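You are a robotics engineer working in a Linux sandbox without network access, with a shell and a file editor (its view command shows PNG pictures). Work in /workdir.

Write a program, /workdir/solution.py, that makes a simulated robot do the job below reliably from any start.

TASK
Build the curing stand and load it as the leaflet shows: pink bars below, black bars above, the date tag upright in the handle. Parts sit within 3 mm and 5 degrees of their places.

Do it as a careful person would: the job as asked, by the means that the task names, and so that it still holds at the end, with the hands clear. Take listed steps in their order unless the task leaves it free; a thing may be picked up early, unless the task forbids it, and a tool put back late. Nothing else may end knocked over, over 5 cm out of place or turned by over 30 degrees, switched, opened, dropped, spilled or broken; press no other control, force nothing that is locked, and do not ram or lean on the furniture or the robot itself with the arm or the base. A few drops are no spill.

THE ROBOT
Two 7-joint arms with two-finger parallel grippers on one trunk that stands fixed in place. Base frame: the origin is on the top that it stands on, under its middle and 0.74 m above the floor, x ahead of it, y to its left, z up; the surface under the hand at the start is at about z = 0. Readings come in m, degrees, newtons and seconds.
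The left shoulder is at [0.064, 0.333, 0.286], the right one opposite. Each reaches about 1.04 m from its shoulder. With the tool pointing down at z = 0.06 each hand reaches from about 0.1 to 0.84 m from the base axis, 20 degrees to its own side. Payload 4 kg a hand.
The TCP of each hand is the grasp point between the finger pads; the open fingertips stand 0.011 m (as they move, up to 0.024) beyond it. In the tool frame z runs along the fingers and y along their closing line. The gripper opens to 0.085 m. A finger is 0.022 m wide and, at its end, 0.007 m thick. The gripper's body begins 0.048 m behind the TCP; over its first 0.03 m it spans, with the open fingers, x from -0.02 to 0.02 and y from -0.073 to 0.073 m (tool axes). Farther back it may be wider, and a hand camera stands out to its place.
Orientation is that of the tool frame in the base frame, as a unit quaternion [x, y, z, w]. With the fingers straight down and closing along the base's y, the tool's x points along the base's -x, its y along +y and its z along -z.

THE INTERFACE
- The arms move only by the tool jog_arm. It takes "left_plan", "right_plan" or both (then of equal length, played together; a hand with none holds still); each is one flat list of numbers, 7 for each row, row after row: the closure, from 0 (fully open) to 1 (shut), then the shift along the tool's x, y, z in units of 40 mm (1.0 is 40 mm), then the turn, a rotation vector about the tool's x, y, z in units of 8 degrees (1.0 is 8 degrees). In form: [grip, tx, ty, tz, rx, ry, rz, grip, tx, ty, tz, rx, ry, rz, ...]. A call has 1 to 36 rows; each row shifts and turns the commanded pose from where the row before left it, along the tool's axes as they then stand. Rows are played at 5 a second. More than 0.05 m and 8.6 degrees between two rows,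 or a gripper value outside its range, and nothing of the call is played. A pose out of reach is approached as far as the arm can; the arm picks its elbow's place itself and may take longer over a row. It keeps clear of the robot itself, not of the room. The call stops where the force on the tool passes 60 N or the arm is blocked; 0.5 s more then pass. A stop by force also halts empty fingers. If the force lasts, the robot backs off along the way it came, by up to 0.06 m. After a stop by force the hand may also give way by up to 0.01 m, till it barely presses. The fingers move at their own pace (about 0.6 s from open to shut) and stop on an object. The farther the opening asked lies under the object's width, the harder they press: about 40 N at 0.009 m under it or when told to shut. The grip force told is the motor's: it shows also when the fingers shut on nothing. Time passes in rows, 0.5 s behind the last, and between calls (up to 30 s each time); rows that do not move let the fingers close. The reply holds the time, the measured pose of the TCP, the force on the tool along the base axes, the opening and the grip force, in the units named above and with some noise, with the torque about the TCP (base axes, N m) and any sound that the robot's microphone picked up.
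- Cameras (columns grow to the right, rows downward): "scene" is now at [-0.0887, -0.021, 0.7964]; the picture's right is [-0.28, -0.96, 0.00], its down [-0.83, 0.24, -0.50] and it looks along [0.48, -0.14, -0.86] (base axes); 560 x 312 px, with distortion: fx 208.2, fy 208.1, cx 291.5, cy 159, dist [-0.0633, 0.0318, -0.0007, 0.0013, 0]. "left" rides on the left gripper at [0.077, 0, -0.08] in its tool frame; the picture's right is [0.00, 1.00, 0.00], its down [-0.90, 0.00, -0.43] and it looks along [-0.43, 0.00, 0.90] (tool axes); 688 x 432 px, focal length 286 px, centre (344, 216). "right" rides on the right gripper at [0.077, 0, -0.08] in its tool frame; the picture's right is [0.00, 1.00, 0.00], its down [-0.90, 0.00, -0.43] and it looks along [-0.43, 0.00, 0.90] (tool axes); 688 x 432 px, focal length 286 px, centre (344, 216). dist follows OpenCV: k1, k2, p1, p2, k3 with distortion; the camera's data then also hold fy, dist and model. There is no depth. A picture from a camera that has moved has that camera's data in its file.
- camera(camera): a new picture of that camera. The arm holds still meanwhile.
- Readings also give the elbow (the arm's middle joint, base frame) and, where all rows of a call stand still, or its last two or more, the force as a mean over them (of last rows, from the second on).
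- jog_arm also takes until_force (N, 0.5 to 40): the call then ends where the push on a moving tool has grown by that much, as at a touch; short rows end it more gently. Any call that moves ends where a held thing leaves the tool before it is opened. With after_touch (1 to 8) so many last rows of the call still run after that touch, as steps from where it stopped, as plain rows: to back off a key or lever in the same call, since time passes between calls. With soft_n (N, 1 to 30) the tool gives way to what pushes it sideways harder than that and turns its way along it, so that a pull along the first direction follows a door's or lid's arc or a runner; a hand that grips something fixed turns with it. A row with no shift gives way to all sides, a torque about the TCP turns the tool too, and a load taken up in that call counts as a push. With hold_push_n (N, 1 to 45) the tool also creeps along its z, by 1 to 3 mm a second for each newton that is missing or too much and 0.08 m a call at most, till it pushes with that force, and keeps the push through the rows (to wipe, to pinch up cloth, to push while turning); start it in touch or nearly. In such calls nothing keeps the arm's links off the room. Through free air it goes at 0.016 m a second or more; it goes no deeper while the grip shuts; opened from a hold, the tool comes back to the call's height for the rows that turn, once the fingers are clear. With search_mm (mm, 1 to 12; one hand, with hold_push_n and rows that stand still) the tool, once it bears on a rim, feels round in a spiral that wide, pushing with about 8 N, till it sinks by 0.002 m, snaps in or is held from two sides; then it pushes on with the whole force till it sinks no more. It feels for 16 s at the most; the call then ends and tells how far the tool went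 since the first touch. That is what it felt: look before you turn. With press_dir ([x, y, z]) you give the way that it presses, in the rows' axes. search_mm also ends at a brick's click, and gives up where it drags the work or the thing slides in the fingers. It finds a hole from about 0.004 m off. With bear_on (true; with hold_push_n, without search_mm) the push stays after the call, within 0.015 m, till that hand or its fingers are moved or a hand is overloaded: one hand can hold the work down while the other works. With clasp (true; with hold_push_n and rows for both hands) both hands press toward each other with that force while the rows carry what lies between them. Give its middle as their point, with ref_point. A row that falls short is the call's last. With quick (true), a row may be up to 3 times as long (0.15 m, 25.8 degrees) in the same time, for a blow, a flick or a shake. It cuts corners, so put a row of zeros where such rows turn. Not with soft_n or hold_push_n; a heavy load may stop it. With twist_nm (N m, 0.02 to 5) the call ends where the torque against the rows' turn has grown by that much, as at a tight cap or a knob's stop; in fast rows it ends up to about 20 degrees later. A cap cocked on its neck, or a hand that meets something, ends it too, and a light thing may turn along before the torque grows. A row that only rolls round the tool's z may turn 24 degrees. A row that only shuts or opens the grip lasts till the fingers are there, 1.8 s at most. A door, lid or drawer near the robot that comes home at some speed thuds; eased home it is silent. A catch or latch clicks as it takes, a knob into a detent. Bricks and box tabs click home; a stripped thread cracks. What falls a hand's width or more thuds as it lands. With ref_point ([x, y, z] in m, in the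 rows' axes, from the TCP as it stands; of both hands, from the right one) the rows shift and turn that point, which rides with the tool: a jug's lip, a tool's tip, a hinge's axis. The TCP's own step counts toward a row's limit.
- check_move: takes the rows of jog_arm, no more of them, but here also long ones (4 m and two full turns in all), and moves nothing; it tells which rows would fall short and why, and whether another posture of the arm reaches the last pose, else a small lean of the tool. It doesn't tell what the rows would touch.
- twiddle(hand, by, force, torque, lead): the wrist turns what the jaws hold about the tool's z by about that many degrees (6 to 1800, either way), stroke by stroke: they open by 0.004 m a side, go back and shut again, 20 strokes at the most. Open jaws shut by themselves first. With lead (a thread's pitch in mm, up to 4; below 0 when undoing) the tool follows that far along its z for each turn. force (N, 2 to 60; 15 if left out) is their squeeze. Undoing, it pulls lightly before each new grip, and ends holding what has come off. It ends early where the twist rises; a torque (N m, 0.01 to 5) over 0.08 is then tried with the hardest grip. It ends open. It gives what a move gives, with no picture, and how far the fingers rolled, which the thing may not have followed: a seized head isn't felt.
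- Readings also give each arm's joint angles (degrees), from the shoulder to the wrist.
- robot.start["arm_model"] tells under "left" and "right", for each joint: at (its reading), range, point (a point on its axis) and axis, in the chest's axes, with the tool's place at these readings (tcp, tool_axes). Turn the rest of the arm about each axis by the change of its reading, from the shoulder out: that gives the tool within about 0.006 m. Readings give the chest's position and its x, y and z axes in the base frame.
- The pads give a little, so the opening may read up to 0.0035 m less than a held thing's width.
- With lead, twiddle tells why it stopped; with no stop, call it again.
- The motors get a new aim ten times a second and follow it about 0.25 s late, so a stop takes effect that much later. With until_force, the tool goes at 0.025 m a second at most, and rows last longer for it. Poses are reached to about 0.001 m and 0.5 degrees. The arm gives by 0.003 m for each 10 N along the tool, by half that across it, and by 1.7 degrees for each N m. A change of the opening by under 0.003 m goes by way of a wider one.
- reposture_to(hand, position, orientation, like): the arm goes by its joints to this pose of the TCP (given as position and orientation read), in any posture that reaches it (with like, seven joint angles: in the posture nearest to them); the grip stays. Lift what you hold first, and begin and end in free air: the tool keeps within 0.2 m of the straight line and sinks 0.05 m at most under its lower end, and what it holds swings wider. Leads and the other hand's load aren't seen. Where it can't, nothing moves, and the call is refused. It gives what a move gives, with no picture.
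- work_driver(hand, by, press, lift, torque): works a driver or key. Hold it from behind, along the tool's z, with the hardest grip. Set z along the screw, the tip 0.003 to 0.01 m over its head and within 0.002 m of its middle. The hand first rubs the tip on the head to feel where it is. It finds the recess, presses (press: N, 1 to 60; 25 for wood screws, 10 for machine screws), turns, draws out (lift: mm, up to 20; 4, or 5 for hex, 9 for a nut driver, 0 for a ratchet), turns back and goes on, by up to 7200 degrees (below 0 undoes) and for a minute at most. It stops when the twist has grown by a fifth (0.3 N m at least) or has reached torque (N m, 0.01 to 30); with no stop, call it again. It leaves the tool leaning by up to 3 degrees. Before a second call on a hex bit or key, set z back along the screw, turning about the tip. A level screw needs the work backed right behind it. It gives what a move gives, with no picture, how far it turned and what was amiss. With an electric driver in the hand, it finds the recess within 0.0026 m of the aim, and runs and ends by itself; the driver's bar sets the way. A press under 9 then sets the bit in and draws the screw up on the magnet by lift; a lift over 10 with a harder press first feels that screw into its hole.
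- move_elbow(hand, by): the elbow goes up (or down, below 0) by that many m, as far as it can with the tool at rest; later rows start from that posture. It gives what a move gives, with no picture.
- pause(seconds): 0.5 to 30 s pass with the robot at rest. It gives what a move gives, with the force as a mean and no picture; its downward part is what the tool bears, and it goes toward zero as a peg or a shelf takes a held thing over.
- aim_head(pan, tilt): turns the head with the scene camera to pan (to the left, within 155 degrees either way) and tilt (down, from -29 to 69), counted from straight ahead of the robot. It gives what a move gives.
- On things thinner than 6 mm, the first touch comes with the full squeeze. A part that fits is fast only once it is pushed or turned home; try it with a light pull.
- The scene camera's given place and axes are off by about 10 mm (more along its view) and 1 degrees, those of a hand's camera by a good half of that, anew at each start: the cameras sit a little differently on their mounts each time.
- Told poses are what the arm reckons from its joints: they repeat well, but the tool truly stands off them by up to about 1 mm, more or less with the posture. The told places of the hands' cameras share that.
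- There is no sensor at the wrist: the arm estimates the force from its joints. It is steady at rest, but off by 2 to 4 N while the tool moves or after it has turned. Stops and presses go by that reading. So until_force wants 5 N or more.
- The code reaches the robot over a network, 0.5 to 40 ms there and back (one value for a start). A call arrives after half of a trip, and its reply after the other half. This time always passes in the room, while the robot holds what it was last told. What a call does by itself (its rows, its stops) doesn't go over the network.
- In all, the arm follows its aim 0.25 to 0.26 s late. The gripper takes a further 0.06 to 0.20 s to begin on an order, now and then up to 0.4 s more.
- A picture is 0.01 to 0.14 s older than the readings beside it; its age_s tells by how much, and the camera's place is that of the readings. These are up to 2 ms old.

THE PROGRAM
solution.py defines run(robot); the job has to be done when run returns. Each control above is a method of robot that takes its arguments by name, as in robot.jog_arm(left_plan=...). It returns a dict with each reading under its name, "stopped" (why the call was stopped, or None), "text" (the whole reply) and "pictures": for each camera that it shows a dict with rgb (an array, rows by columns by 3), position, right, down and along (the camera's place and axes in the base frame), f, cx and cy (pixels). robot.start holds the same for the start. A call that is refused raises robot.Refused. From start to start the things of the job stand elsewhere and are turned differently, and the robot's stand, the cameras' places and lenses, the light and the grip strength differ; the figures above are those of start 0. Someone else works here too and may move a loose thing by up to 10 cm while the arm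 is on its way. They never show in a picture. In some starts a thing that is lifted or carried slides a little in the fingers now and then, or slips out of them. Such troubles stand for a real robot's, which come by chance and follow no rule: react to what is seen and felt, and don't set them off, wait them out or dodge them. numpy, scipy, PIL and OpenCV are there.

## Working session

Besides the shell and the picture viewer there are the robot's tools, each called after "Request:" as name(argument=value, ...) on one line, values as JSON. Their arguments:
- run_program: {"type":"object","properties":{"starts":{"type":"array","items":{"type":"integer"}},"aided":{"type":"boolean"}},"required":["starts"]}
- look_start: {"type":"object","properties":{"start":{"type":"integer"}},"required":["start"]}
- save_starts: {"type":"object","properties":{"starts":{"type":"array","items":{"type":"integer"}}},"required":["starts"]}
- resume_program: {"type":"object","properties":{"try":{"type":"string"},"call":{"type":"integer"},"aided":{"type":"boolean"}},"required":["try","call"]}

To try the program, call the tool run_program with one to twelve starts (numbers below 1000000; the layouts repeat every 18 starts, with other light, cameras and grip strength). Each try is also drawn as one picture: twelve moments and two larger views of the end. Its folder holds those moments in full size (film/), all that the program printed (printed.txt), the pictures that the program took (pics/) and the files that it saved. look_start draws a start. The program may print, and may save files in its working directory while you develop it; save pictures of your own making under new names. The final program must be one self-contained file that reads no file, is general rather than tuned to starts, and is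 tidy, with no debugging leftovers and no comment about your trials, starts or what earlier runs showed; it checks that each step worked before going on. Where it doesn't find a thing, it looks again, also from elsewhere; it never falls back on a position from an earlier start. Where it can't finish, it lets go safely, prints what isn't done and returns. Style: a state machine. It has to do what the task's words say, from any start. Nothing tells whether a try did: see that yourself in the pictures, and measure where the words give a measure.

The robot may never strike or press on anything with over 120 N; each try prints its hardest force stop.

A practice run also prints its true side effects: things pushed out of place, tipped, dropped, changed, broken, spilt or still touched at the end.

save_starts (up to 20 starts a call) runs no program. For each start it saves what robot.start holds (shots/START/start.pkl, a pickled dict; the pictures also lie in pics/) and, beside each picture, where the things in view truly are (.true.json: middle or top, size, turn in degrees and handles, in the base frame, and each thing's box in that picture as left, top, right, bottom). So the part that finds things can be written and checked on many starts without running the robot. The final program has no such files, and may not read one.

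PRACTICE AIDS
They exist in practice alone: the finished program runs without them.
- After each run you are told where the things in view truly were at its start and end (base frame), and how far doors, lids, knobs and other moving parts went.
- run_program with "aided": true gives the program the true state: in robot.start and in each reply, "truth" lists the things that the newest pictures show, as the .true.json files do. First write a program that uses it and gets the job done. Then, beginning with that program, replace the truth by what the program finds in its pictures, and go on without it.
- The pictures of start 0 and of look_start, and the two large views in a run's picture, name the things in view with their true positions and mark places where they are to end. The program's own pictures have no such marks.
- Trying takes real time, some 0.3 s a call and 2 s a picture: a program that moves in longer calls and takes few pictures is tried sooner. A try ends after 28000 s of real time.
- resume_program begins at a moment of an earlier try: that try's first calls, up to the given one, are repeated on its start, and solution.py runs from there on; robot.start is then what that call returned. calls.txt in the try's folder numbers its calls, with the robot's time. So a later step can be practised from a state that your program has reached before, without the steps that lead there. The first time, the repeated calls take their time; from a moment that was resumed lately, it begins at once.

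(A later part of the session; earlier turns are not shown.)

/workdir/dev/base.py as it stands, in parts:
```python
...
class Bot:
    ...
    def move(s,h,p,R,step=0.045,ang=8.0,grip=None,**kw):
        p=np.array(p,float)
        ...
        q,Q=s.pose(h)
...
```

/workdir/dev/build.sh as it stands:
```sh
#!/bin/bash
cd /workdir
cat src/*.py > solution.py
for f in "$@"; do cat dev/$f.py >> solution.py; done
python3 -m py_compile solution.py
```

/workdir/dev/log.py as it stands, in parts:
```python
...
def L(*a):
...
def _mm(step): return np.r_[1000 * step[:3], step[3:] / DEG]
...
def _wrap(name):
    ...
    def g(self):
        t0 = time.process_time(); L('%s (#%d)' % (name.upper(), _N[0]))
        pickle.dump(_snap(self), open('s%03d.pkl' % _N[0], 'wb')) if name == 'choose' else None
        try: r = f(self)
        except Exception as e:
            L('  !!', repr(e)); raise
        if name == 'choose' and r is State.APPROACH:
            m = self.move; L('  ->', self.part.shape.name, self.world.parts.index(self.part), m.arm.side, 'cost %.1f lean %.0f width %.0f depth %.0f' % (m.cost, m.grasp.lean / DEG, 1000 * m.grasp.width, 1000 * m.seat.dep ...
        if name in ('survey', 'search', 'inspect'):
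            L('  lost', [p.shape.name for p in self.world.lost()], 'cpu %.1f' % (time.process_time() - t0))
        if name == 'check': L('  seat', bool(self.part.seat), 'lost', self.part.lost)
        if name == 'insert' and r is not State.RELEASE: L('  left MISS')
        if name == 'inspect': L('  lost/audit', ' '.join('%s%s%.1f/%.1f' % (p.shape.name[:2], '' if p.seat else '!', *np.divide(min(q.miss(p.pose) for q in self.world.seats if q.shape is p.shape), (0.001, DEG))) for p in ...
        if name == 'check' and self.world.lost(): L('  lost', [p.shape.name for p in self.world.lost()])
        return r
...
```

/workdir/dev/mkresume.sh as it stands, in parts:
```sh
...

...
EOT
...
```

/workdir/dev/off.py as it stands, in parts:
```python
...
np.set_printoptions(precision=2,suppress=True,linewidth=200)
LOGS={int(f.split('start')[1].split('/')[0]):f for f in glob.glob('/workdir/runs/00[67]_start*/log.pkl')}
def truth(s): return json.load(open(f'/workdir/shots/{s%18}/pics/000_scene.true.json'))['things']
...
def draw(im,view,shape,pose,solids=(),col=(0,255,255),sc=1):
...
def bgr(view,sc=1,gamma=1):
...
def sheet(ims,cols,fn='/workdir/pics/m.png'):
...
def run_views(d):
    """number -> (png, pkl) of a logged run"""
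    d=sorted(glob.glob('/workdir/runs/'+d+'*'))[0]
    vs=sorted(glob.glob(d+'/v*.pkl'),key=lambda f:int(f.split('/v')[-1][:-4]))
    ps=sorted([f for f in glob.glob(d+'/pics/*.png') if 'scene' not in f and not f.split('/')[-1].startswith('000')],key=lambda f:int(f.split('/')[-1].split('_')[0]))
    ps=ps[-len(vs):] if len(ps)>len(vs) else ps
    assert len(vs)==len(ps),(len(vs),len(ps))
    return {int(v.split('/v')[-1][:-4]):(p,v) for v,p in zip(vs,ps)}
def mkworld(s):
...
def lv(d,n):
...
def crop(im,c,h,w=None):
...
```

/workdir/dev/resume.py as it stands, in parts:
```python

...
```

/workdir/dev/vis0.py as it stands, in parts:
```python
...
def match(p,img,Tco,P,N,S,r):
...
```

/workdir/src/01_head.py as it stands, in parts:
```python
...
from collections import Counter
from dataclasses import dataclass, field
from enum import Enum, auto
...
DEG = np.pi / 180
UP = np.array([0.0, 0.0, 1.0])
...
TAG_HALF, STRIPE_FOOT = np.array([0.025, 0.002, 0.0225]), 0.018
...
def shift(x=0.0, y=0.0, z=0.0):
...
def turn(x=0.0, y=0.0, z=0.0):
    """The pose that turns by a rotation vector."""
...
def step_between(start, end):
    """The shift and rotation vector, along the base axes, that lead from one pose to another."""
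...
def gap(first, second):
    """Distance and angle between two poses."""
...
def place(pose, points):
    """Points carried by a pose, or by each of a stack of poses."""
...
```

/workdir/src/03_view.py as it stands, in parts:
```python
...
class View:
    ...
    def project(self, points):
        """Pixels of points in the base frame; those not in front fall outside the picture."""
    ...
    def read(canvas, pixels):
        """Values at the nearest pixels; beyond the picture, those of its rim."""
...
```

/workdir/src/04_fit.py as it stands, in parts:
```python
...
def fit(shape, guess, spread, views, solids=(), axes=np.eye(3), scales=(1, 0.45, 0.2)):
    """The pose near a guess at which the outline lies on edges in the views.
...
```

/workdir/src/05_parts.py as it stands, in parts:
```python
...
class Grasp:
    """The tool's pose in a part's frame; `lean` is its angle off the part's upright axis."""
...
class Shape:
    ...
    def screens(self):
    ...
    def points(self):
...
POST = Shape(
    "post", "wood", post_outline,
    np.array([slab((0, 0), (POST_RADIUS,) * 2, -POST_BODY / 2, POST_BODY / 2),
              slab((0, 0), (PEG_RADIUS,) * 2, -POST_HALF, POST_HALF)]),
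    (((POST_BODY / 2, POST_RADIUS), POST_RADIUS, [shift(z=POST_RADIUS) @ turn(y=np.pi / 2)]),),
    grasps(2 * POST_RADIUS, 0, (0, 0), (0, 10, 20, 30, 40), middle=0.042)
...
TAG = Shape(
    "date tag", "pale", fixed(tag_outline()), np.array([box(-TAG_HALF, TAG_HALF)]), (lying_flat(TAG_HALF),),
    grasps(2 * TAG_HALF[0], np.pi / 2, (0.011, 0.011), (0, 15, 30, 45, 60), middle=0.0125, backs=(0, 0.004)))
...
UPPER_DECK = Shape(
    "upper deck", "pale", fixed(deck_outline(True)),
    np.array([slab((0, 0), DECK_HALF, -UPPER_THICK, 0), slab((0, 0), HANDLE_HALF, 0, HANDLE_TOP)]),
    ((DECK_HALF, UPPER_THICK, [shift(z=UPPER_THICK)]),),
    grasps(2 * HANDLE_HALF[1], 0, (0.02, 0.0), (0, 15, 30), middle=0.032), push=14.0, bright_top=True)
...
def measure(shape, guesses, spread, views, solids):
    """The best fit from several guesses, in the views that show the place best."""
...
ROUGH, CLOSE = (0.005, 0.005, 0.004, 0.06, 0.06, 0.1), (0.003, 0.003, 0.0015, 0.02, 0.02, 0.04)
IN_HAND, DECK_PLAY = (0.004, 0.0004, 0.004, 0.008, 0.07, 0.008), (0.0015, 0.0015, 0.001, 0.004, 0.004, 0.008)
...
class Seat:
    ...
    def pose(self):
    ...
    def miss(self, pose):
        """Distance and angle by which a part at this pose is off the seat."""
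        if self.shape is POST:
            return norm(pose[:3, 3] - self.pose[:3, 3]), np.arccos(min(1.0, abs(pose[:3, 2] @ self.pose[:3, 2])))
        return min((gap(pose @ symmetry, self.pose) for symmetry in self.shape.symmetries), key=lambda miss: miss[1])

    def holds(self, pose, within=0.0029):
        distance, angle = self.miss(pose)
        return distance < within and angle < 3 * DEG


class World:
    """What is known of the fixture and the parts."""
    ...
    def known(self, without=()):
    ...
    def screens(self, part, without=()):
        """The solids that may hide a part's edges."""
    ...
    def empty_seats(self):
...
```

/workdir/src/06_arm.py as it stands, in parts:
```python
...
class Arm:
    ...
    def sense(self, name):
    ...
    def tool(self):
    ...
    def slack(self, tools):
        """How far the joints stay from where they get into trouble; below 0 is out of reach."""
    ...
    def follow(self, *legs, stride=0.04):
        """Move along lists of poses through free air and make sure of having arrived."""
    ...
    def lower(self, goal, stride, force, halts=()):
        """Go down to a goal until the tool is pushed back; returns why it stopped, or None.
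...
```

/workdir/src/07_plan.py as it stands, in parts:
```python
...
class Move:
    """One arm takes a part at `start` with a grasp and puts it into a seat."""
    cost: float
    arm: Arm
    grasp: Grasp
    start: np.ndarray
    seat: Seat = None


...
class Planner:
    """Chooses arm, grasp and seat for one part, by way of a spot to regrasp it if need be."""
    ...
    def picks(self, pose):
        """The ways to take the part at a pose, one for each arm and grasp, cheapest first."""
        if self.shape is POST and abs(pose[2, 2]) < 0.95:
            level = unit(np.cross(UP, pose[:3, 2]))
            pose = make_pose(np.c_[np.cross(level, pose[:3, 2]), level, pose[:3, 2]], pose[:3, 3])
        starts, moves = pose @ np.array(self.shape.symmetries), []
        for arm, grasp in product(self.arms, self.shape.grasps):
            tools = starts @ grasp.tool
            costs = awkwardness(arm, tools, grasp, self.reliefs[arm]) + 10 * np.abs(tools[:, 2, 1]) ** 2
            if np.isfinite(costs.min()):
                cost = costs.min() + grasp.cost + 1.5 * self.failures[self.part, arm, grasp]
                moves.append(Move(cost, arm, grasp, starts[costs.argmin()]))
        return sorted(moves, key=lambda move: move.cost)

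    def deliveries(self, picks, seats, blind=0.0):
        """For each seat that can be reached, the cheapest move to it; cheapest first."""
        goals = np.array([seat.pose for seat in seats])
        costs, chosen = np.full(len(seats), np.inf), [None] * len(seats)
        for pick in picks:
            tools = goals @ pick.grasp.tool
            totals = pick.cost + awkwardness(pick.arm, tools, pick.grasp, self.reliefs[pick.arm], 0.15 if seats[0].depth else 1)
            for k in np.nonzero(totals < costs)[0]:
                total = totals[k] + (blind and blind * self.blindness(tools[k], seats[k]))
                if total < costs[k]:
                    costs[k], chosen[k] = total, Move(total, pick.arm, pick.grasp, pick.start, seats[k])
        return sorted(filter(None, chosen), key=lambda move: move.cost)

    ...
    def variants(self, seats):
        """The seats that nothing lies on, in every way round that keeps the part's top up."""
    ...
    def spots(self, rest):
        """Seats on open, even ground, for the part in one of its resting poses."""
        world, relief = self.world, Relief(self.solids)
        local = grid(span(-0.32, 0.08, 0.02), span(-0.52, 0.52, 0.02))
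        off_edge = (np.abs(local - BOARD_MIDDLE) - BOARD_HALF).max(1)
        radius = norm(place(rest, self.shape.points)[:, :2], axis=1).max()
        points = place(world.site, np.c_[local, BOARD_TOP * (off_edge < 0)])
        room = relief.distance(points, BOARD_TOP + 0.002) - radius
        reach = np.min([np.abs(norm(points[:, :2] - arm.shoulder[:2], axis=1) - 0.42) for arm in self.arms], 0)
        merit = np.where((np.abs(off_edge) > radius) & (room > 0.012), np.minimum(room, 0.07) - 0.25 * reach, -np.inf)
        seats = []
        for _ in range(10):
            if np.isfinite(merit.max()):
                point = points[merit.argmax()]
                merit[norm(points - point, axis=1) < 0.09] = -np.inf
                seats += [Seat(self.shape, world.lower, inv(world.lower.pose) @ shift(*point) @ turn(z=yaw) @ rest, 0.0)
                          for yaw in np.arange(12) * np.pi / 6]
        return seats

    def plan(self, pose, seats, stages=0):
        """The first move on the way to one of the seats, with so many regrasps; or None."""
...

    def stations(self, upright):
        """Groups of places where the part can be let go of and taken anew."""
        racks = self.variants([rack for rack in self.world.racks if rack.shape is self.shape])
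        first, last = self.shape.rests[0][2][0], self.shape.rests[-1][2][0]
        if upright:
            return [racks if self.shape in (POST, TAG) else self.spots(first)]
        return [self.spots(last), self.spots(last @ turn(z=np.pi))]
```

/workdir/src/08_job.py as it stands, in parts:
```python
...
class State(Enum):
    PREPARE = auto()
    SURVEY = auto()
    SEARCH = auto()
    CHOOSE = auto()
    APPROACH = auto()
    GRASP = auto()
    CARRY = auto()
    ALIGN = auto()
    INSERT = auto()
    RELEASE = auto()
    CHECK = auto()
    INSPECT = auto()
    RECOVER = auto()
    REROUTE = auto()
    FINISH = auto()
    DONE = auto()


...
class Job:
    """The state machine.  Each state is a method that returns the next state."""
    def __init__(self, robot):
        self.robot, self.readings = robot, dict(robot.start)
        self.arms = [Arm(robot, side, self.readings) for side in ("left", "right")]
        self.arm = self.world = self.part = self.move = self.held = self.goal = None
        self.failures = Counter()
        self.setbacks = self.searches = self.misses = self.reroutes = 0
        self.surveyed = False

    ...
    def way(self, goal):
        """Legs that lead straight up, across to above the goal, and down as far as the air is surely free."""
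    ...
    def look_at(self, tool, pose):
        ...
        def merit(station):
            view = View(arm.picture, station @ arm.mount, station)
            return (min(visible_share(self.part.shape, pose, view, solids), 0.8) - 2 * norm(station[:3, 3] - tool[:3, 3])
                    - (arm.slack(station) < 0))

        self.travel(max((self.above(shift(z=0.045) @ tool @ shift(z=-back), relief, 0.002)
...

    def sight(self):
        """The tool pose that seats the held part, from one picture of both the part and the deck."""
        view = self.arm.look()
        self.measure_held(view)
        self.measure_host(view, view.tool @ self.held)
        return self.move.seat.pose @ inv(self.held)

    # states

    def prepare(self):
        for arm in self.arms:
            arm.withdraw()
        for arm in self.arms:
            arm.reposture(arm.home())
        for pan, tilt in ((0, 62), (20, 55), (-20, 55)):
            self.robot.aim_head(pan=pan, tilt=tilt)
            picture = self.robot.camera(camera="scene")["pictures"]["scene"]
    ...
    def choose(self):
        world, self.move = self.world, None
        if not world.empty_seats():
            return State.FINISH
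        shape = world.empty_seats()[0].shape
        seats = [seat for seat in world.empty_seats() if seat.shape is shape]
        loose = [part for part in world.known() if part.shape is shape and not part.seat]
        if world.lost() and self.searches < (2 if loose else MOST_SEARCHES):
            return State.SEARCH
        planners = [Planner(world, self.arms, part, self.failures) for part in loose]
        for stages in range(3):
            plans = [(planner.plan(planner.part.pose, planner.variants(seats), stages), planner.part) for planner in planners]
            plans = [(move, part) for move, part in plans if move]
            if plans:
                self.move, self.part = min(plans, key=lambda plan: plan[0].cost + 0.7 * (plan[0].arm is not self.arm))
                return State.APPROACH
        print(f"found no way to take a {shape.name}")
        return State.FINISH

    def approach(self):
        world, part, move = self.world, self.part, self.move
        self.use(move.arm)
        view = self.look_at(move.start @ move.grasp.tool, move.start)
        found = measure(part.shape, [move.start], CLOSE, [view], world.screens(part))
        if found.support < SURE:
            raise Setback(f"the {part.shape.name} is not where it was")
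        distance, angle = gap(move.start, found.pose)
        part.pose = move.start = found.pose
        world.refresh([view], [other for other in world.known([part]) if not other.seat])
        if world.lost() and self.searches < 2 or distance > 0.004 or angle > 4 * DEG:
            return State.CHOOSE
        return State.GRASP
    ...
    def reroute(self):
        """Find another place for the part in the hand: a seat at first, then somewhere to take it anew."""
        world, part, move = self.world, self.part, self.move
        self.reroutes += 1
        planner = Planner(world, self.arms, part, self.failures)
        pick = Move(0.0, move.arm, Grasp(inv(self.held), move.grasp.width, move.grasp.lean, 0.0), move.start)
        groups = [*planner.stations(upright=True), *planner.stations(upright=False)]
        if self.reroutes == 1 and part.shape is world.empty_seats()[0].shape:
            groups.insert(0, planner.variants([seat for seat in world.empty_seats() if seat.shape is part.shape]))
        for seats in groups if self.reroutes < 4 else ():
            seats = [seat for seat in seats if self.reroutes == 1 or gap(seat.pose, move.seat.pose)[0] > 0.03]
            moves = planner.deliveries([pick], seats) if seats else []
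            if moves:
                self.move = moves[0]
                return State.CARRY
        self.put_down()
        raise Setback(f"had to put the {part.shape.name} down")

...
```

View /workdir/pics/m.png

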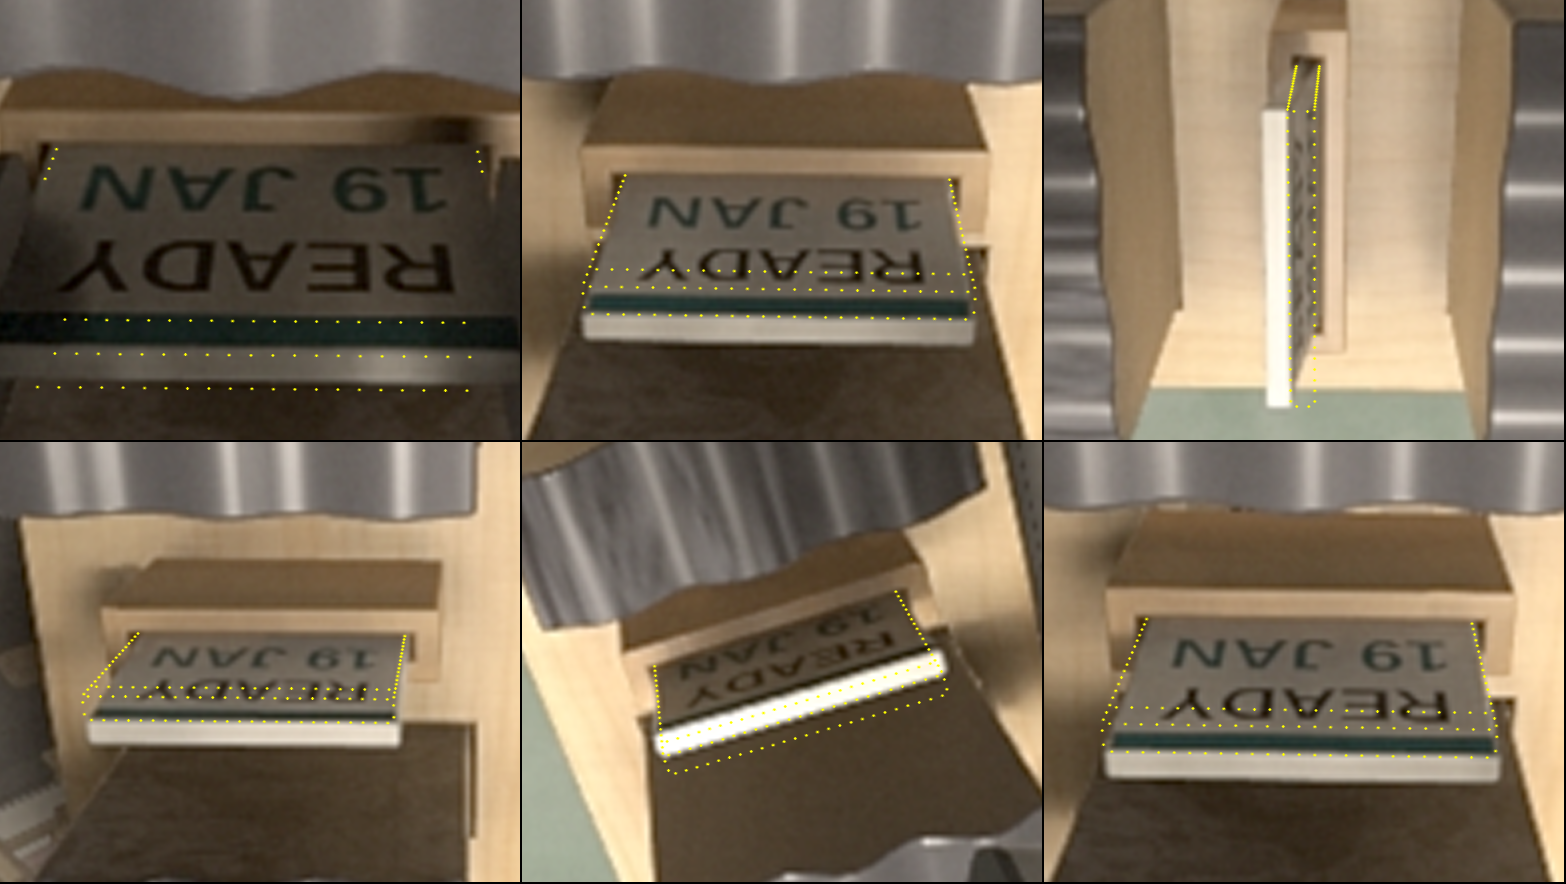

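```bash
cd /workdir/dev && cat > t_x.py <<'E'
from off import *
ims=[]
for d in ('020_start10','020_start1/','020_start4','020_start5'):
    d=d.replace('/','')
    dd=[x for x in glob.glob('/workdir/runs/'+d)][0]
    R=sorted(int(f.split('/v')[-1][:-4]) for f in glob.glob(dd+'/v*.pkl'))
    import off
    def rv(d_,dd=dd):
        vs=sorted(glob.glob(dd+'/v*.pkl'),key=lambda f:int(f.split('/v')[-1][:-4]))
        ps=sorted([f for f in glob.glob(dd+'/pics/*.png') if 'scene' not in f and not f.split('/')[-1].startswith('000')],key=lambda f:int(f.split('/')[-1].split('_')[0]))
        return {int(v.split('/v')[-1][:-4]):(p,v) for v,p in zip(vs,ps[-len(vs):])}
    off.run_views=rv
    groups=[R[-4:]]+([[456,458,460,462]] if d=='020_start10' else [])
    for g in groups:
        V=[lv(d,n) for n in g];w=mkworld(V[-1][1]);seat=w.seats[-1];V=[v for v,_ in V]
        for name,vs in (('check',V[:1]),('audit',V[1:]),('all',V)):
            up=fit(UPPER_DECK,w.upper.pose,DECK_PLAY,vs,w.screens(w.upper));w.upper.pose=up.pose
            f=measure(TAG,[seat.pose@shift(z=-0.016)@turn(x=a)@shift(z=0.016) for a in (0,0.11,-0.11)],CLOSE,vs,w.screens(w.parts[1]))
            loc=inv(seat.pose)@f.pose
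            print(d,name,'%.2f'%f.support,'mid',1000*loc[:3,3],'top',1000*(place(loc,UP[None]*0.0225)[0]-UP*0.0225),'tilt',step_between(np.eye(4),loc)[3:]/DEG)
        v=V[1];im=bgr(v,5,0.7);draw(im,v,TAG,seat.pose,w.screens(w.parts[1]),sc=5)
        ims.append(crop(im,v.project(seat.pose[:3,3])*5,280,140))
sheet(ims,5)
E
python3 t_x.py
```

```text
020_start10 check 0.78 mid [ 0.12 -0.44 -0.03] top [ 0.08 -0.48 -0.03] tilt [ 0.1  -0.11  0.22]
020_start10 audit 0.61 mid [ 0.27 -0.32 -0.16] top [ 0.27 -0.32 -0.16] tilt [-0.02  0.01  0.28]
020_start10 all 0.65 mid [ 0.24 -0.36 -0.26] top [ 0.25 -0.38 -0.26] tilt [0.06 0.02 0.37]
020_start10 check 0.81 mid [-0.18  1.69 -0.08] top [-0.16  4.1  -0.21] tilt [-6.15  0.05 -0.  ]
020_start10 audit 0.65 mid [-0.06  3.82 -0.09] top [-0.11  4.   -0.09] tilt [-0.47 -0.13  0.05]
020_start10 all 0.69 mid [-0.03  3.72 -0.13] top [-0.07  3.95 -0.14] tilt [-0.6  -0.11  0.03]
020_start1 check 0.81 mid [ 0.2  -0.55  0.24] top [ 0.2  -0.58  0.24] tilt [ 0.08 -0.01  0.24]
020_start1 audit 0.64 mid [ 0.35 -0.63 -0.19] top [ 0.29 -0.49 -0.19] tilt [-0.35 -0.16  0.08]
020_start1 all 0.67 mid [ 0.28 -0.56 -0.04] top [ 0.23 -0.48 -0.04] tilt [-0.19 -0.13  0.13]
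020_start4 check 0.85 mid [-0.33 -0.23  0.29] top [-0.32 -0.21  0.29] tilt [-0.04  0.04  0.04]
020_start4 audit 0.70 mid [-0.53 -0.06 -0.09] top [-0.56  0.02 -0.09] tilt [-0.2  -0.05 -0.12]
020_start4 all 0.74 mid [-0.46 -0.11 -0.1 ] top [-0.51 -0.02 -0.1 ] tilt [-0.23 -0.12 -0.04]
020_start5 check 0.83 mid [0.74 2.32 0.58] top [0.75 2.39 0.58] tilt [-0.17  0.03  0.24]
020_start5 audit 0.65 mid [ 0.88  0.79 -0.87] top [ 0.85  3.19 -1.  ] tilt [-6.15 -0.06  0.4 ]
020_start5 all 0.68 mid [ 0.88  1.06 -0.79] top [ 0.88  3.41 -0.91] tilt [-6.    0.04  0.41]
```

View /workdir/pics/m.png

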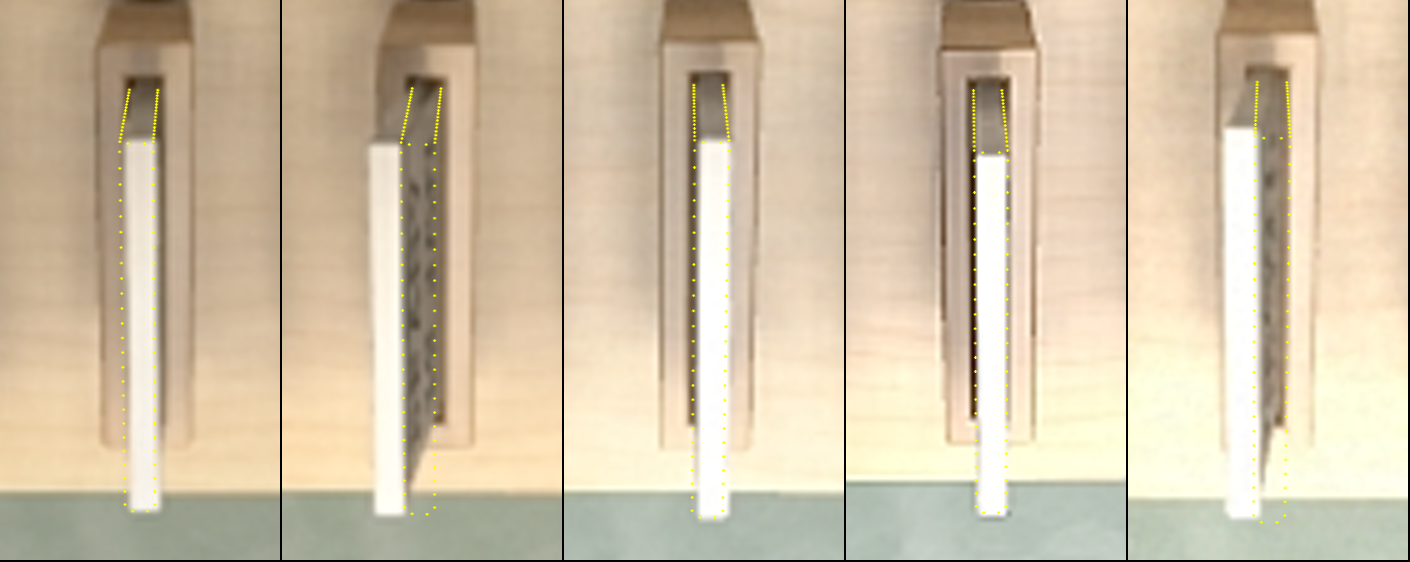

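```bash
cd /workdir && python3 - <<'E'
def sub(f,a,b):
    s=open(f).read(); assert s.count(a)==1,(f,a,s.count(a)); open(f,'w').write(s.replace(a,b))
sub('src/05_parts.py','''        """Distance and angle by which a part at this pose is off the seat."""
        if self.shape is POST:
            return norm(pose[:3, 3] - self.pose[:3, 3]), np.arccos(min(1.0, abs(pose[:3, 2] @ self.pose[:3, 2])))
        return min((gap(pose @ symmetry, self.pose) for symmetry in self.shape.symmetries), key=lambda miss: miss[1])

    def holds(self, pose, within=0.0029):
        distance, angle = self.miss(pose)
        return distance < within and angle < 3 * DEG
''','''        """Distance and angle by which a part at this pose is off the seat."""
        if self.shape is POST:
            return norm(pose[:3, 3] - self.pose[:3, 3]), np.arccos(min(1.0, abs(pose[:3, 2] @ self.pose[:3, 2])))
        return min((gap(pose @ symmetry, self.pose) for symmetry in self.shape.symmetries), key=lambda miss: miss[1])

    def holds(self, pose, within=0.0029):
        """Whether a part sits right.  The tag can lean in its slot, which shows best at its top."""
        distance, angle = self.miss(pose)
        leaning = self.shape is TAG and abs((inv(self.pose) @ pose @ shift(z=TAG_HALF[2]))[1, 3]) > 0.6 * within
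        return distance < within and angle < 3 * DEG and not leaning
''')
E
cat > dev/h_tag.py <<'E'

def scenario(job):
    tag = job.world.parts[1]; out = []
    plain = Job.release
    def eased(self):
        arm = self.arm
        here = arm.tool()
        off = (self.move.seat.pose - here @ self.held)[:2, 3]
        arm.follow([shift(*off, 0.001) @ here])
        L('  eased', arm.sense('wrist_force'), _mm(step_between(self.move.seat.pose, arm.tool() @ self.held)))
        return plain(self)
    def level(self):
        arm = self.arm
        arm.follow([arm.tool()])
        L('  eased', arm.sense('wrist_force'), _mm(step_between(self.move.seat.pose, arm.tool() @ self.held)))
        return plain(self)
    for k in range(24):
        Job.release = (plain, eased, level)[k % 3]
        state = State.CHOOSE
        while state is not State.INSPECT:
            state = getattr(job, state.name.lower())()
        top = (inv(job.world.seats[-1].pose) @ tag.pose @ shift(z=TAG_HALF[2]))[1, 3]
        out.append(round(1000 * top, 1)); L('  top', k % 3, out[-1])
        tag.seat = None
    for k in range(3): print(out[k::3])
E
grep "^CHOOSE" runs/020_start5/log.txt | tail -2; grep -B14 "^RELEASE" runs/020_start5/log.txt | tail -16 | cut -c1-170;  grep -A4 "^RELEASE" runs/020_start5/log.txt | tail -5 | cut -c1-170
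```

```text
CHOOSE (#409)
CHOOSE (#438)
--
      fit upper deck s=0.76 n=129 d [ 0.05 -0.14 -0.34  0.05 -0.01  0.07] sig [0.31 0.18 0.47 0.22 0.22 0.24] at [393.33  20.9  145.27]
INSERT (#422)
   #423 738s jog_arm l rows=3 {'until_force': 8.0} p=[392.8  21.8 238.2] F=[-0.  0.  0.] w=50.2 g=41 J=[ 23  25 -27  91  11  66  37]
      err [-1.02  0.51  0.06  0.06 -0.08 -0.16]
   #424 739s jog_arm l rows=3 {'until_force': 8.0} p=[393.1  21.7 234.8] F=[-0.  0. -1.] w=50.2 g=42 J=[ 24  25 -27  91  12  66  37]
      err [-0.89  0.53  0.01  0.07 -0.18 -0.23]
   #425 740s jog_arm l rows=3 {'until_force': 8.0} p=[393.1  21.6 230.9] F=[ 1. -0.  0.] w=50.2 g=41 J=[ 24  26 -27  91  12  65  37]
      err [-0.9   0.47 -0.79  0.05 -0.22 -0.28]
   #426 742s jog_arm l rows=9 {'until_force': 8.0} p=[393.7  20.9 218.7] F=[ 0. -0.  1.] w=50.2 g=42 J=[ 24  26 -27  93  12  63  36] STOP stopped in row 9 (left hand): th
   #427 look left
      fit0 date tag s=0.86 n=70 d [-1.12 -0.06  0.94 -0.03 -0.29  0.05] sig [1.17 0.32 1.58 0.4  2.45 0.4 ] at [393.97  21.37 196.  ]
      fit0 date tag s=0.85 n=72 d [-1.54 -0.04  0.03 -0.06 -0.78  0.07] sig [1.32 0.35 1.62 0.4  2.51 0.39] at [393.8   21.92 195.14]
      fit date tag s=0.86 n=70 d [-1.12 -0.06  0.94 -0.03 -0.29  0.05] sig [1.17 0.32 1.58 0.4  2.45 0.4 ] at [393.97  21.37 196.  ]
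  left [ 0.67  0.42  0.24  0.26 -0.09  0.31] tool dz 1.2
RELEASE (#427)
RELEASE (#427)
   #428 744s jog_arm l rows=3  p=[393.7  20.9 218.6] F=[ 0. -0.  0.] w=57.8 g=0 J=[ 24  26 -27  93  12  63  36]
   #429 746s jog_arm l rows=7  p=[393.1  20.6 258.5] F=[ 1.  0. -3.] w=57.8 g=0 J=[ 24  24 -27  88  11  70  37]
CHECK (#429)
   #430 748s jog_arm l rows=6  p=[393.5  21.1 264.4] F=[-0.  0. -2.] w=57.8 g=0 J=[ 24  24 -27  86  12  72  37]
```

```bash
cd /workdir && dev/mkresume.sh 020_start5 409 h_tag
```

```text
(no output)
```

Request:
resume_program(try="020_start5", call=409)

```text
start 5: the program ran to its end; ended at 1418 s after 585 calls; force stops 0; side effects: none; picture: runs/021_start5/film.png
truly, at the start (base frame, m): upper deck middle [0.228, 0.005, 0.035], turned 85.0 degrees; post middle [0.272, 0.235, 0.077], turned -90.0 degrees; post middle [0.272, 0.3, 0.077], turned -90.0 degrees; post middle [0.272, -0.195, 0.077], turned -90.0 degrees; post middle [0.272, -0.26, 0.077], turned -90.0 degrees; rose soap middle [0.363, 0.39, 0.051], turned -108.0 degrees; rose soap middle [0.24, -0.46, 0.014], turned -41.0 degrees; rose soap middle [0.361, 0.245, 0.051], turned 58.0 degrees; rose soap middle [0.097, -0.228, 0.042], turned 149.0 degrees; charcoal soap middle [0.342, -0.22, 0.051], turned 86.0 degrees; charcoal soap middle [0.253, 0.401, 0.051], turned -63.0 degrees; charcoal soap middle [0.434, -0.37, 0.051], turned 9.0 degrees; charcoal soap middle [0.43, 0.543, 0.042], turned 95.0 degrees; date tag middle [0.2, -0.227, 0.036], turned -90.0 degrees; lower deck middle [0.392, 0.02, 0.021], turned -90.0 degrees; leaflet middle [0.584, 0.02, 0.133], turned -90.0 degrees
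truly, at the end (base frame, m): upper deck middle [0.393, 0.02, 0.159], turned 90.0 degrees; post middle [0.349, 0.155, 0.083], turned -150.0 degrees; post middle [0.435, -0.115, 0.083], turned -121.0 degrees; post middle [0.349, -0.115, 0.083], turned -120.0 degrees; rose soap middle [0.393, 0.065, 0.069], turned 0.0 degrees; rose soap middle [0.393, -0.074, 0.069], turned 0.0 degrees; rose soap middle [0.393, -0.026, 0.069], turned -180.0 degrees; rose soap middle [0.393, 0.114, 0.069], turned 180.0 degrees; charcoal soap middle [0.394, 0.066, 0.181], turned -180.0 degrees; charcoal soap middle [0.394, -0.024, 0.181], turned 0.0 degrees; charcoal soap middle [0.394, -0.075, 0.181], turned 0.0 degrees; charcoal soap middle [0.394, 0.115, 0.181], turned -180.0 degrees; date tag middle [0.393, 0.02, 0.196], turned -179.0 degrees; lower deck middle [0.392, 0.02, 0.021], turned -90.0 degrees; leaflet middle [0.584, 0.02, 0.133], turned -90.0 degrees; curing stand board middle [0.317, 0.02, 0.014], turned -90.0 degrees
[np.float64(-0.8), np.float64(-0.6), np.float64(-0.1), np.float64(-0.3), np.float64(0.4), np.float64(-0.5), np.float64(-0.2), np.float64(-0.1)]
[np.float64(-0.6), np.float64(-0.5), np.float64(-0.5), np.float64(-0.5), np.float64(-0.5), np.float64(-0.5), np.float64(3.3), np.float64(3.4)]
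[np.float64(-0.4), np.float64(-0.5), np.float64(-0.4), np.float64(-0.6), np.float64(-0.6), np.float64(-0.5), np.float64(-0.5), np.float64(-0.1)]
```

```bash
cd /workdir && grep -E "^  (left|eased|top)|^   #.*rows=3  p.*w=5[78]" runs/021_start5/log.txt | cut -c1-110 | awk '{printf "%s%s", $0, (/top/?"\n":" | ")}' | sed 's/jog_arm l rows=3//; s/J=.*| *top/top/; s/  */ /g' | cut -c1-250
```

```text
 left [ 0.58 0.45 0.22 0.74 0.04 -0.02] tool dz 0.7 | #428 743s p=[393.6 21.4 218.9] F=[-1. 0. -2.] w=57.8 g=0 top 0 -0.8
 left [ 0.26 0.48 0.05 0.65 -0.16 -0.22] tool dz 0.9 | eased [-0.3 -0.6 -1. ] [ 0.65 0.45 1.05 0.59 -0.12 -0.13] | #452 772s p=[393.4 20.5 220.4] F=[-0. -0. -1.] w=57.8 g=0 top 1 -0.6
 left [ 0.29 0.12 0.34 0.23 -0.34 -0.03] tool dz 0.8 | eased [-0.8 -0.1 0.3] [ 0.27 0.1 0.34 0.19 -0.3 0.04] | #476 799s p=[393. 21.6 220.4] F=[-1. -0. -0.] w=57.8 g=0 top 2 -0.4
 left [ 0.07 0.94 -0.87 0.83 0.09 0.15] tool dz 0.0 | #499 827s p=[393.6 20.4 219.7] F=[-0. -0. -0.] w=57.8 g=0 top 0 -0.6
 left [ 0.12 0.19 -0.08 0.06 -0. -0.05] tool dz 0.6 | eased [ 0. -0.2 -0.7] [ 0.3 0.17 0.92 0. 0.03 -0.05] | #523 856s p=[393.1 19.7 220.7] F=[ 0. -0. -1.] w=57.8 g=0 top 1 -0.5
 left [-0.06 0.9 -0.81 3.07 -0.01 0.12] tool dz -0.5 | left MISS | left [ 0.06 1. -0.83 0.13 -0.03 0.04] tool dz 0.1 | eased [0.5 0.7 1.2] [ 0.04 0.95 -0.83 0.02 0.02 0. ] | #556 894s p=[393.3 20.4 219.5] F=[1. 0. 0.] w=57.8 g=0 top 2 -0.5
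 left [-0.08 0.38 0.04 0.42 0.02 -0.07] tool dz 0.3 | #579 921s p=[392.9 21.6 220.7] F=[ 0. -0. -0.] w=57.8 g=0 top 0 -0.1
 left [ 0.01 -0.03 0.17 0.34 -0.11 -0.03] tool dz 0.6 | eased [ 0.4 0.8 -0.4] [-0.19 -0.07 1.27 0.25 -0.12 0.08] | #603 950s p=[392.7 20.2 221.2] F=[ 0. 1. -0.] w=57.8 g=0 top 1 -0.5
 left [ 0.13 0.42 0.21 -0.19 -0.08 0.39] tool dz 0.8 | eased [ 0.3 -1. 2. ] [ 0.14 0.43 0.21 -0.16 -0.1 0.31] | #627 978s p=[393. 20.5 220.1] F=[ 1. -2. 1.] w=57.8 g=0 top 2 -0.4
 left [-0.13 0.14 0.36 -0.28 0.05 0.26] tool dz 0.6 | #650 1006s p=[392.9 20.8 220.4] F=[0. 1. 1.] w=57.8 g=0 top 0 -0.3
 left [ 0.01 -0.39 0.25 -0.11 0.06 -0.15] tool dz 0.5 | eased [0.1 0.8 0.3] [ 0.13 -0.71 1.25 -0.15 0.02 -0.1 ] | #674 1035s p=[393. 20. 221.7] F=[0. 1. 0.] w=57.8 g=0 top 1 -0.5
 left MISS | left [ 0.15 0.55 -1.41 0.76 0. 0.1 ] tool dz -0.7 | eased [-0.5 0.4 0.9] [ 0.23 0.58 -1.41 0.83 0.03 0.05] | #706 1072s p=[393.2 19.6 219.7] F=[ 0. -1. 0.] w=57.8 g=0 top 2 -0.6
 left [ 0.24 1.36 -0.33 0.78 -0.16 -0.06] tool dz 0.4 | #729 1100s p=[393.1 20.7 219.5] F=[-1. -2. 0.] w=57.8 g=0 top 0 0.4
 left [ 0.02 -0.43 -0.06 0.27 0.21 0.02] tool dz -0.0 | eased [ 0.5 0.7 -0.3] [-0.18 -0.28 0.84 0.16 0.21 0.06] | #753 1128s p=[392.9 20.1 220.8] F=[0. 0. 0.] w=57.8 g=0 top 1 -0.5
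 left [ 0.1 -0.54 0.16 -0.79 0.13 0.01] tool dz 0.4 | eased [-0.1 0.5 1. ] [ 0.08 -0.57 0.16 -0.86 0.17 -0.02] | #777 1157s p=[393.2 19.7 220.9] F=[ 0. -0. 0.] w=57.8 g=0 top 2 -0.6
 left [-0.25 -0.35 0.1 -0.27 -0.1 -0.18] tool dz 0.4 | #800 1185s p=[392.7 19.9 220.1] F=[-1. -1. 1.] w=57.8 g=0 top 0 -0.5
 left [-0.11 0.7 -0.06 0.32 0.07 0.07] tool dz 0.3 | eased [ 0. 1.5 -1. ] [-0.08 -0.53 0.64 0.25 0.01 0.18] | #824 1214s p=[393.1 19.5 221.3] F=[ 0. 0. -0.] w=57.8 g=0 top 1 -0.5
 left [ 0.35 -0.27 0.12 -0.27 0.03 0.08] tool dz 0.6 | eased [-1.1 1.2 -0.9] [ 0.31 -0.28 0.12 -0.29 0.13 0.05] | #848 1242s p=[393.3 19.4 220.4] F=[-1. 0. -2.] w=57.8 g=0 top 2 -0.5
 left [ 0.45 0.19 -0.05 0.32 -0.2 -0.26] tool dz 0.3 | #871 1270s p=[393.3 19.9 220.2] F=[ 0. -1. 0.] w=57.8 g=0 top 0 -0.2
 left [-0.19 -0.49 0.05 -0.37 0.2 -0.21] tool dz 0.4 | eased [ 0.1 0.5 -1.1] [-0.2 -0.43 0.95 -0.48 0.23 -0.2 ] | #895 1299s p=[392.8 19.8 221.4] F=[ 0. 0. -1.] w=57.8 g=0 top 1 3.3
 left [ 0.94 0.28 -0.38 0.43 -0.21 0.02] tool dz -0.0 | eased [-0.5 1.6 0.4] [ 0.96 0.28 -0.28 0.44 -0.24 -0. ] | #919 1327s p=[394.1 18.8 220.4] F=[-0. 1. -0.] w=57.8 g=0 top 2 -0.5
 left [-0.24 -0.08 0.27 -0.23 0.08 -0. ] tool dz 0.5 | #942 1355s p=[392.8 20.5 220.4] F=[ 0. -1. -1.] w=57.8 g=0 top 0 -0.1
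 left [ 0.05 0.86 -0.37 0.33 0.2 0.08] tool dz 0.3 | eased [-0.4 1. -0.5] [0.11 0.19 0.53 0.4 0.29 0.03] | #966 1384s p=[393.1 19.4 220.7] F=[ 0. -0. -1.] w=57.8 g=0 top 1 3.4
 left [ 0.37 1.97 0.01 2.54 -0.1 0.24] tool dz -3.2 | eased [ 0.9 -0.3 0.2] [ 0.34 1.96 0. 2.53 -0.04 0.21] | #990 1412s p=[393.4 19.8 221.2] F=[ 1. -0. -1.] w=57.8 g=0 top 2 -0.1
```

```bash
cd /workdir && ls runs/020_start5 | grep -v "^[vs][0-9]*.pkl" && python3 - <<'E'
def sub(f,a,b):
    s=open(f).read(); assert s.count(a)==1,(f,a,s.count(a)); open(f,'w').write(s.replace(a,b))
sub('src/07_plan.py','''        merit = np.where((np.abs(off_edge) > radius) & (room > 0.012), np.minimum(room, 0.07) - 0.25 * reach, -np.inf)
''','''        usable = (np.abs(off_edge) > radius) & (room > 0.012) & (points[:, 0] > 0.13)
        merit = np.where(usable, np.minimum(room, 0.07) - 0.25 * reach, -np.inf)
''')
sub('src/08_job.py','''                    - (arm.slack(station) < 0))
''','''                    - (arm.slack(station) < 0) - 5 * (self.way(station) is None))
''')
sub('src/08_job.py','''        for stages in range(3):
            plans = [(planner.plan(planner.part.pose, planner.variants(seats), stages), planner.part) for planner in planners]
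            plans = [(move, part) for move, part in plans if move]
            if plans:
                self.move, self.part = min(plans, key=lambda plan: plan[0].cost + 0.7 * (plan[0].arm is not self.arm))
                return State.APPROACH
        print(f"found no way to take a {shape.name}")
        return State.FINISH
''','''        for stages in range(3):
            if self.adopt(planner.plan(planner.part.pose, planner.variants(seats), stages) for planner in planners):
                return State.APPROACH
        self.wanted = [part.pose for part in loose] + [seat.pose for seat in seats]
        return State.MAKE_ROOM

    def make_room(self):
        """Set aside the loose part that is nearest to a part or a seat that cannot be reached."""
        world = self.world

        def nearness(part):
            return min((gap(part.pose, pose)[0] for pose in self.wanted if pose is not part.pose), default=np.inf)

        for part in sorted(world.known(), key=nearness):
            if not part.seat and nearness(part) < 0.2 and self.failures[part, State.MAKE_ROOM] < 2:
                self.failures[part, State.MAKE_ROOM] += 1
                if self.adopt([Planner(world, self.arms, part, self.failures).aside(self.wanted)]):
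                    return State.APPROACH
        print(f"found no way to take a {world.empty_seats()[0].shape.name} to its place")
        return State.FINISH
''')
sub('src/08_job.py','''    # states
''','''    def adopt(self, moves):
        """Take on the cheapest of the moves that exist; returns whether there was one."""
        self.move = min(filter(None, moves), key=lambda move: move.cost + 0.7 * (move.arm is not self.arm), default=None)
        self.part = self.move.part if self.move else self.part
        return self.move is not None

    # states
''')
sub('src/08_job.py',"    CHOOSE = auto()\n","    CHOOSE = auto()\n    MAKE_ROOM = auto()\n")
sub('src/08_job.py',"        self.failures = Counter()\n","        self.failures, self.wanted = Counter(), []\n")
sub('src/08_job.py',"Move(0.0, move.arm, Grasp(","Move(0.0, part, move.arm, Grasp(")
sub('src/07_plan.py',"    cost: float\n    arm: Arm\n","    cost: float\n    part: Part\n    arm: Arm\n")
sub('src/07_plan.py',"Move(cost, arm, grasp,","Move(cost, self.part, arm, grasp,")
sub('src/07_plan.py',"Move(total, pick.arm, pick.grasp, pick.start, seats[k])","replace(pick, cost=total, seat=seats[k])")
sub('src/01_head.py',"import dataclass, field","import dataclass, field, replace")
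sub('src/07_plan.py','''    def stations(self, upright):''','''    def aside(self, poses):
        """The cheapest move that takes the part well away from some poses; or None."""
        picks, moves = self.picks(self.part.pose), []
        for seats in self.stations(upright=True) + self.stations(upright=False):
            seats = [seat for seat in seats if min(gap(seat.pose, pose)[0] for pose in poses) > 0.15]
            moves += self.deliveries(picks, seats)[:1] if seats else []
        return min(moves, key=lambda move: move.cost, default=None)

    def stations(self, upright):''')
sub('dev/log.py',"if name == 'choose' and r is State.APPROACH:","if name in ('choose', 'make_room') and r is State.APPROACH:")
sub('dev/log.py',"        if name == 'check': L('  seat', bool(self.part.seat), 'lost', self.part.lost)\n","        if name == 'check' and self.move.seat.depth: L('  seat', bool(self.part.seat), 'lost', self.part.lost)\n        if name == 'inspect' and self.world.parts[1].seat: L('  lost/tag top %.1f' % (1000 * (inv(self.world.seats[-1].pose) @ self.world.parts[1].pose @ shift(z=TAG_HALF[2]))[1, 3]))\n")
E
cat > dev/brief.sh <<'E'
#!/bin/bash
# short account of runs: only what was out of the ordinary, and the last audit
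for d in "$@"; do echo "== $d"
grep -E "^  (->.* depth 0 |!!|left MISS|lost \['|lost/tag)|^(SEARCH|MAKE_ROOM)|seat False|Error|File " $d/log.txt | sed 's/ cpu.*//; s/  */ /g' | cut -c1-150
grep "lost/audit" $d/log.txt | tail -1
python3 - $d <<'P'
import sys,re
# in-hand slides
state=''
for l in open(sys.argv[1]+'/log.txt'):
    if l[0]!=' ': state=l.strip()
    m=re.match(r'\s+fit (pink bar|black bar|post|date tag|upper deck) s=([\d.]+) n=(\d+) d \[(.*?)\]',l)
    if m and state.startswith(('ALIGN','GRASP')):
        d=[float(x) for x in m[4].split()]
        if float(m[2])>0.55 and (max(abs(d[0]),abs(d[2]))>2.5 or abs(d[4])>3): print('  slide?',state,m[1],m[2],d[0],d[2],d[4])
P
done
E
dev/brief.sh runs/020_*; cat dev/t_plan.py | head -50
```

```text
calls.txt
film
film.png
log.txt
pics
printed.txt
solution.py
== runs/020_start1
 -> pink bar 6 right cost 2.4 lean 90 width 75 depth 0 from [ 577.38 -330.48 14.43] to [ 522.17 -529.82 14. ]
 seat False lost False
 -> pink bar 6 right cost 9.3 lean 60 width 75 depth 0 from [ 522.91 -529.8 14.07] to [461.15 450.12 41.5 ]
 seat False lost False
 -> black bar 13 left cost 2.8 lean 90 width 75 depth 0 from [578.71 284.47 13.5 ] to [ 141.75 -130.21 14. ]
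 seat False lost False
 -> black bar 13 left cost 4.5 lean 60 width 75 depth 0 from [ 142.39 -131.61 14.18] to [ 462.04 -409.88 50.5 ]
 seat False lost False
  lost/audit up1.1/0.3 da1.0/1.2 bl1.3/0.4 bl0.9/0.5 bl1.2/0.3 bl1.0/0.4
== runs/020_start10
 -> black bar 13 right cost 2.4 lean 90 width 75 depth 0 from [ 523.79 -285.57 14.54] to [ 91.09 159.29 14. ]
 seat False lost False
 -> black bar 13 right cost 2.4 lean 60 width 75 depth 0 from [ 90.68 160.09 13.9 ] to [ 452.43 -479.96 41.5 ]
 !! Setback('the right arm finds no way')
SEARCH (#365)
 -> black bar 13 right cost 2.7 lean 60 width 75 depth 0 from [ 90.92 159.64 10.87] to [ 452.43 -479.96 41.5 ]
 seat False lost False
 left MISS
 seat False lost False
  lost/audit up1.9/0.2 da0.6/1.6 bl1.9/0.3 bl1.5/0.5 bl0.5/1.0 bl0.4/0.4
== runs/020_start4
  lost/audit up0.8/0.3 da0.7/1.3 bl0.5/1.3 bl1.1/0.4 bl0.9/0.3 bl0.3/1.0
== runs/020_start5
 -> pink bar 3 right cost 2.9 lean 45 width 75 depth 0 from [ 240.39 -460.31 13.71] to [ 72.08 159.97 41.5 ]
 seat False lost False
 !! Setback('the right arm finds no way')
SEARCH (#140)
 !! Setback('the right arm finds no way')
SEARCH (#144)
  lost/audit up1.3/0.1 da2.5/2.5 bl1.7/0.8 bl0.7/1.4 bl1.4/0.5 bl1.7/0.6
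  slide? GRASP (#92) pink bar 0.60 8.65 3.42 -0.44
  slide? GRASP (#92) pink bar 0.57 -6.35 2.58 -0.59
  slide? GRASP (#92) pink bar 0.58 -4.01 -9.39 7.86
  slide? GRASP (#92) pink bar 0.60 -7.19 -8.27 0.43
  slide? GRASP (#382) black bar 0.62 10.89 0.15 7.9
  slide? GRASP (#382) black bar 0.62 7.32 0.5 -0.3
  slide? GRASP (#382) black bar 0.60 7.2 -11.3 -0.18
  slide? GRASP (#382) black bar 0.63 -4.87 0.0 7.88
  slide? GRASP (#382) black bar 0.64 -8.48 0.36 -0.32
exec(open('/workdir/dev/off.py').read())
def true_world(s,flip=0):
    T=truth(s);d=[t for t in T if t['name']=='lower deck'][0]['centre']
    w=World(shift(d[0],d[1]))
    for t in T:
        sh={'rose soap':PINK_BAR,'charcoal soap':BLACK_BAR,'upper deck':UPPER_DECK,'post':POST,'date tag':TAG}.get(t['name'])
        if not sh: continue
        P=shift(*t['centre'])@turn(z=t['yaw']*DEG)
        if sh is UPPER_DECK: P=P@turn(z=np.pi/2)@shift(z=-0.014)
        elif t['tilt']>45: P=P@turn(z=flip*np.pi)@turn(x=np.pi/2)
        w.settle([p for p in w.lost() if p.shape is sh][0],P)
    return w
if __name__=='__main__':
  for s in (range(18) if len(sys.argv)<2 else map(int,sys.argv[1:])):
   for flip in ((0,1) if any(t['tilt']>45 for t in truth(s)) else (0,)):
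    w=true_world(s,flip);arms=fake_arms(s);out=[];t0=time.time()
    if w.lost(): print('lost',[p.shape.name for p in w.lost()])
    while w.empty_seats():
        sh=w.empty_seats()[0].shape;best=None
        for stages in range(3):
            for p in [p for p in w.known() if p.shape is sh and not p.seat]:
                pl=Planner(w,arms,p,Counter())
                m=pl.plan(p.pose,pl.variants([q for q in w.empty_seats() if q.shape is sh]),stages)
                if m and (not best or m.cost<best[0].cost): best=(m,p)
            if best: break
        if not best: out.append('FAIL '+sh.name);break
        m,p=best;w.settle(p,m.seat.pose)
        out.append('%s%s%.1f%s%s'%(sh.name[:2],m.arm.side[0].upper(),m.cost,'' if m.grasp.lean==0 else '/%d'%round(m.grasp.lean/DEG),('w' if m.grasp.width>0.05 else '')+'*'*stages))
    print(s,flip,'%.0fs'%(time.time()-t0),*out,flush=True)
```

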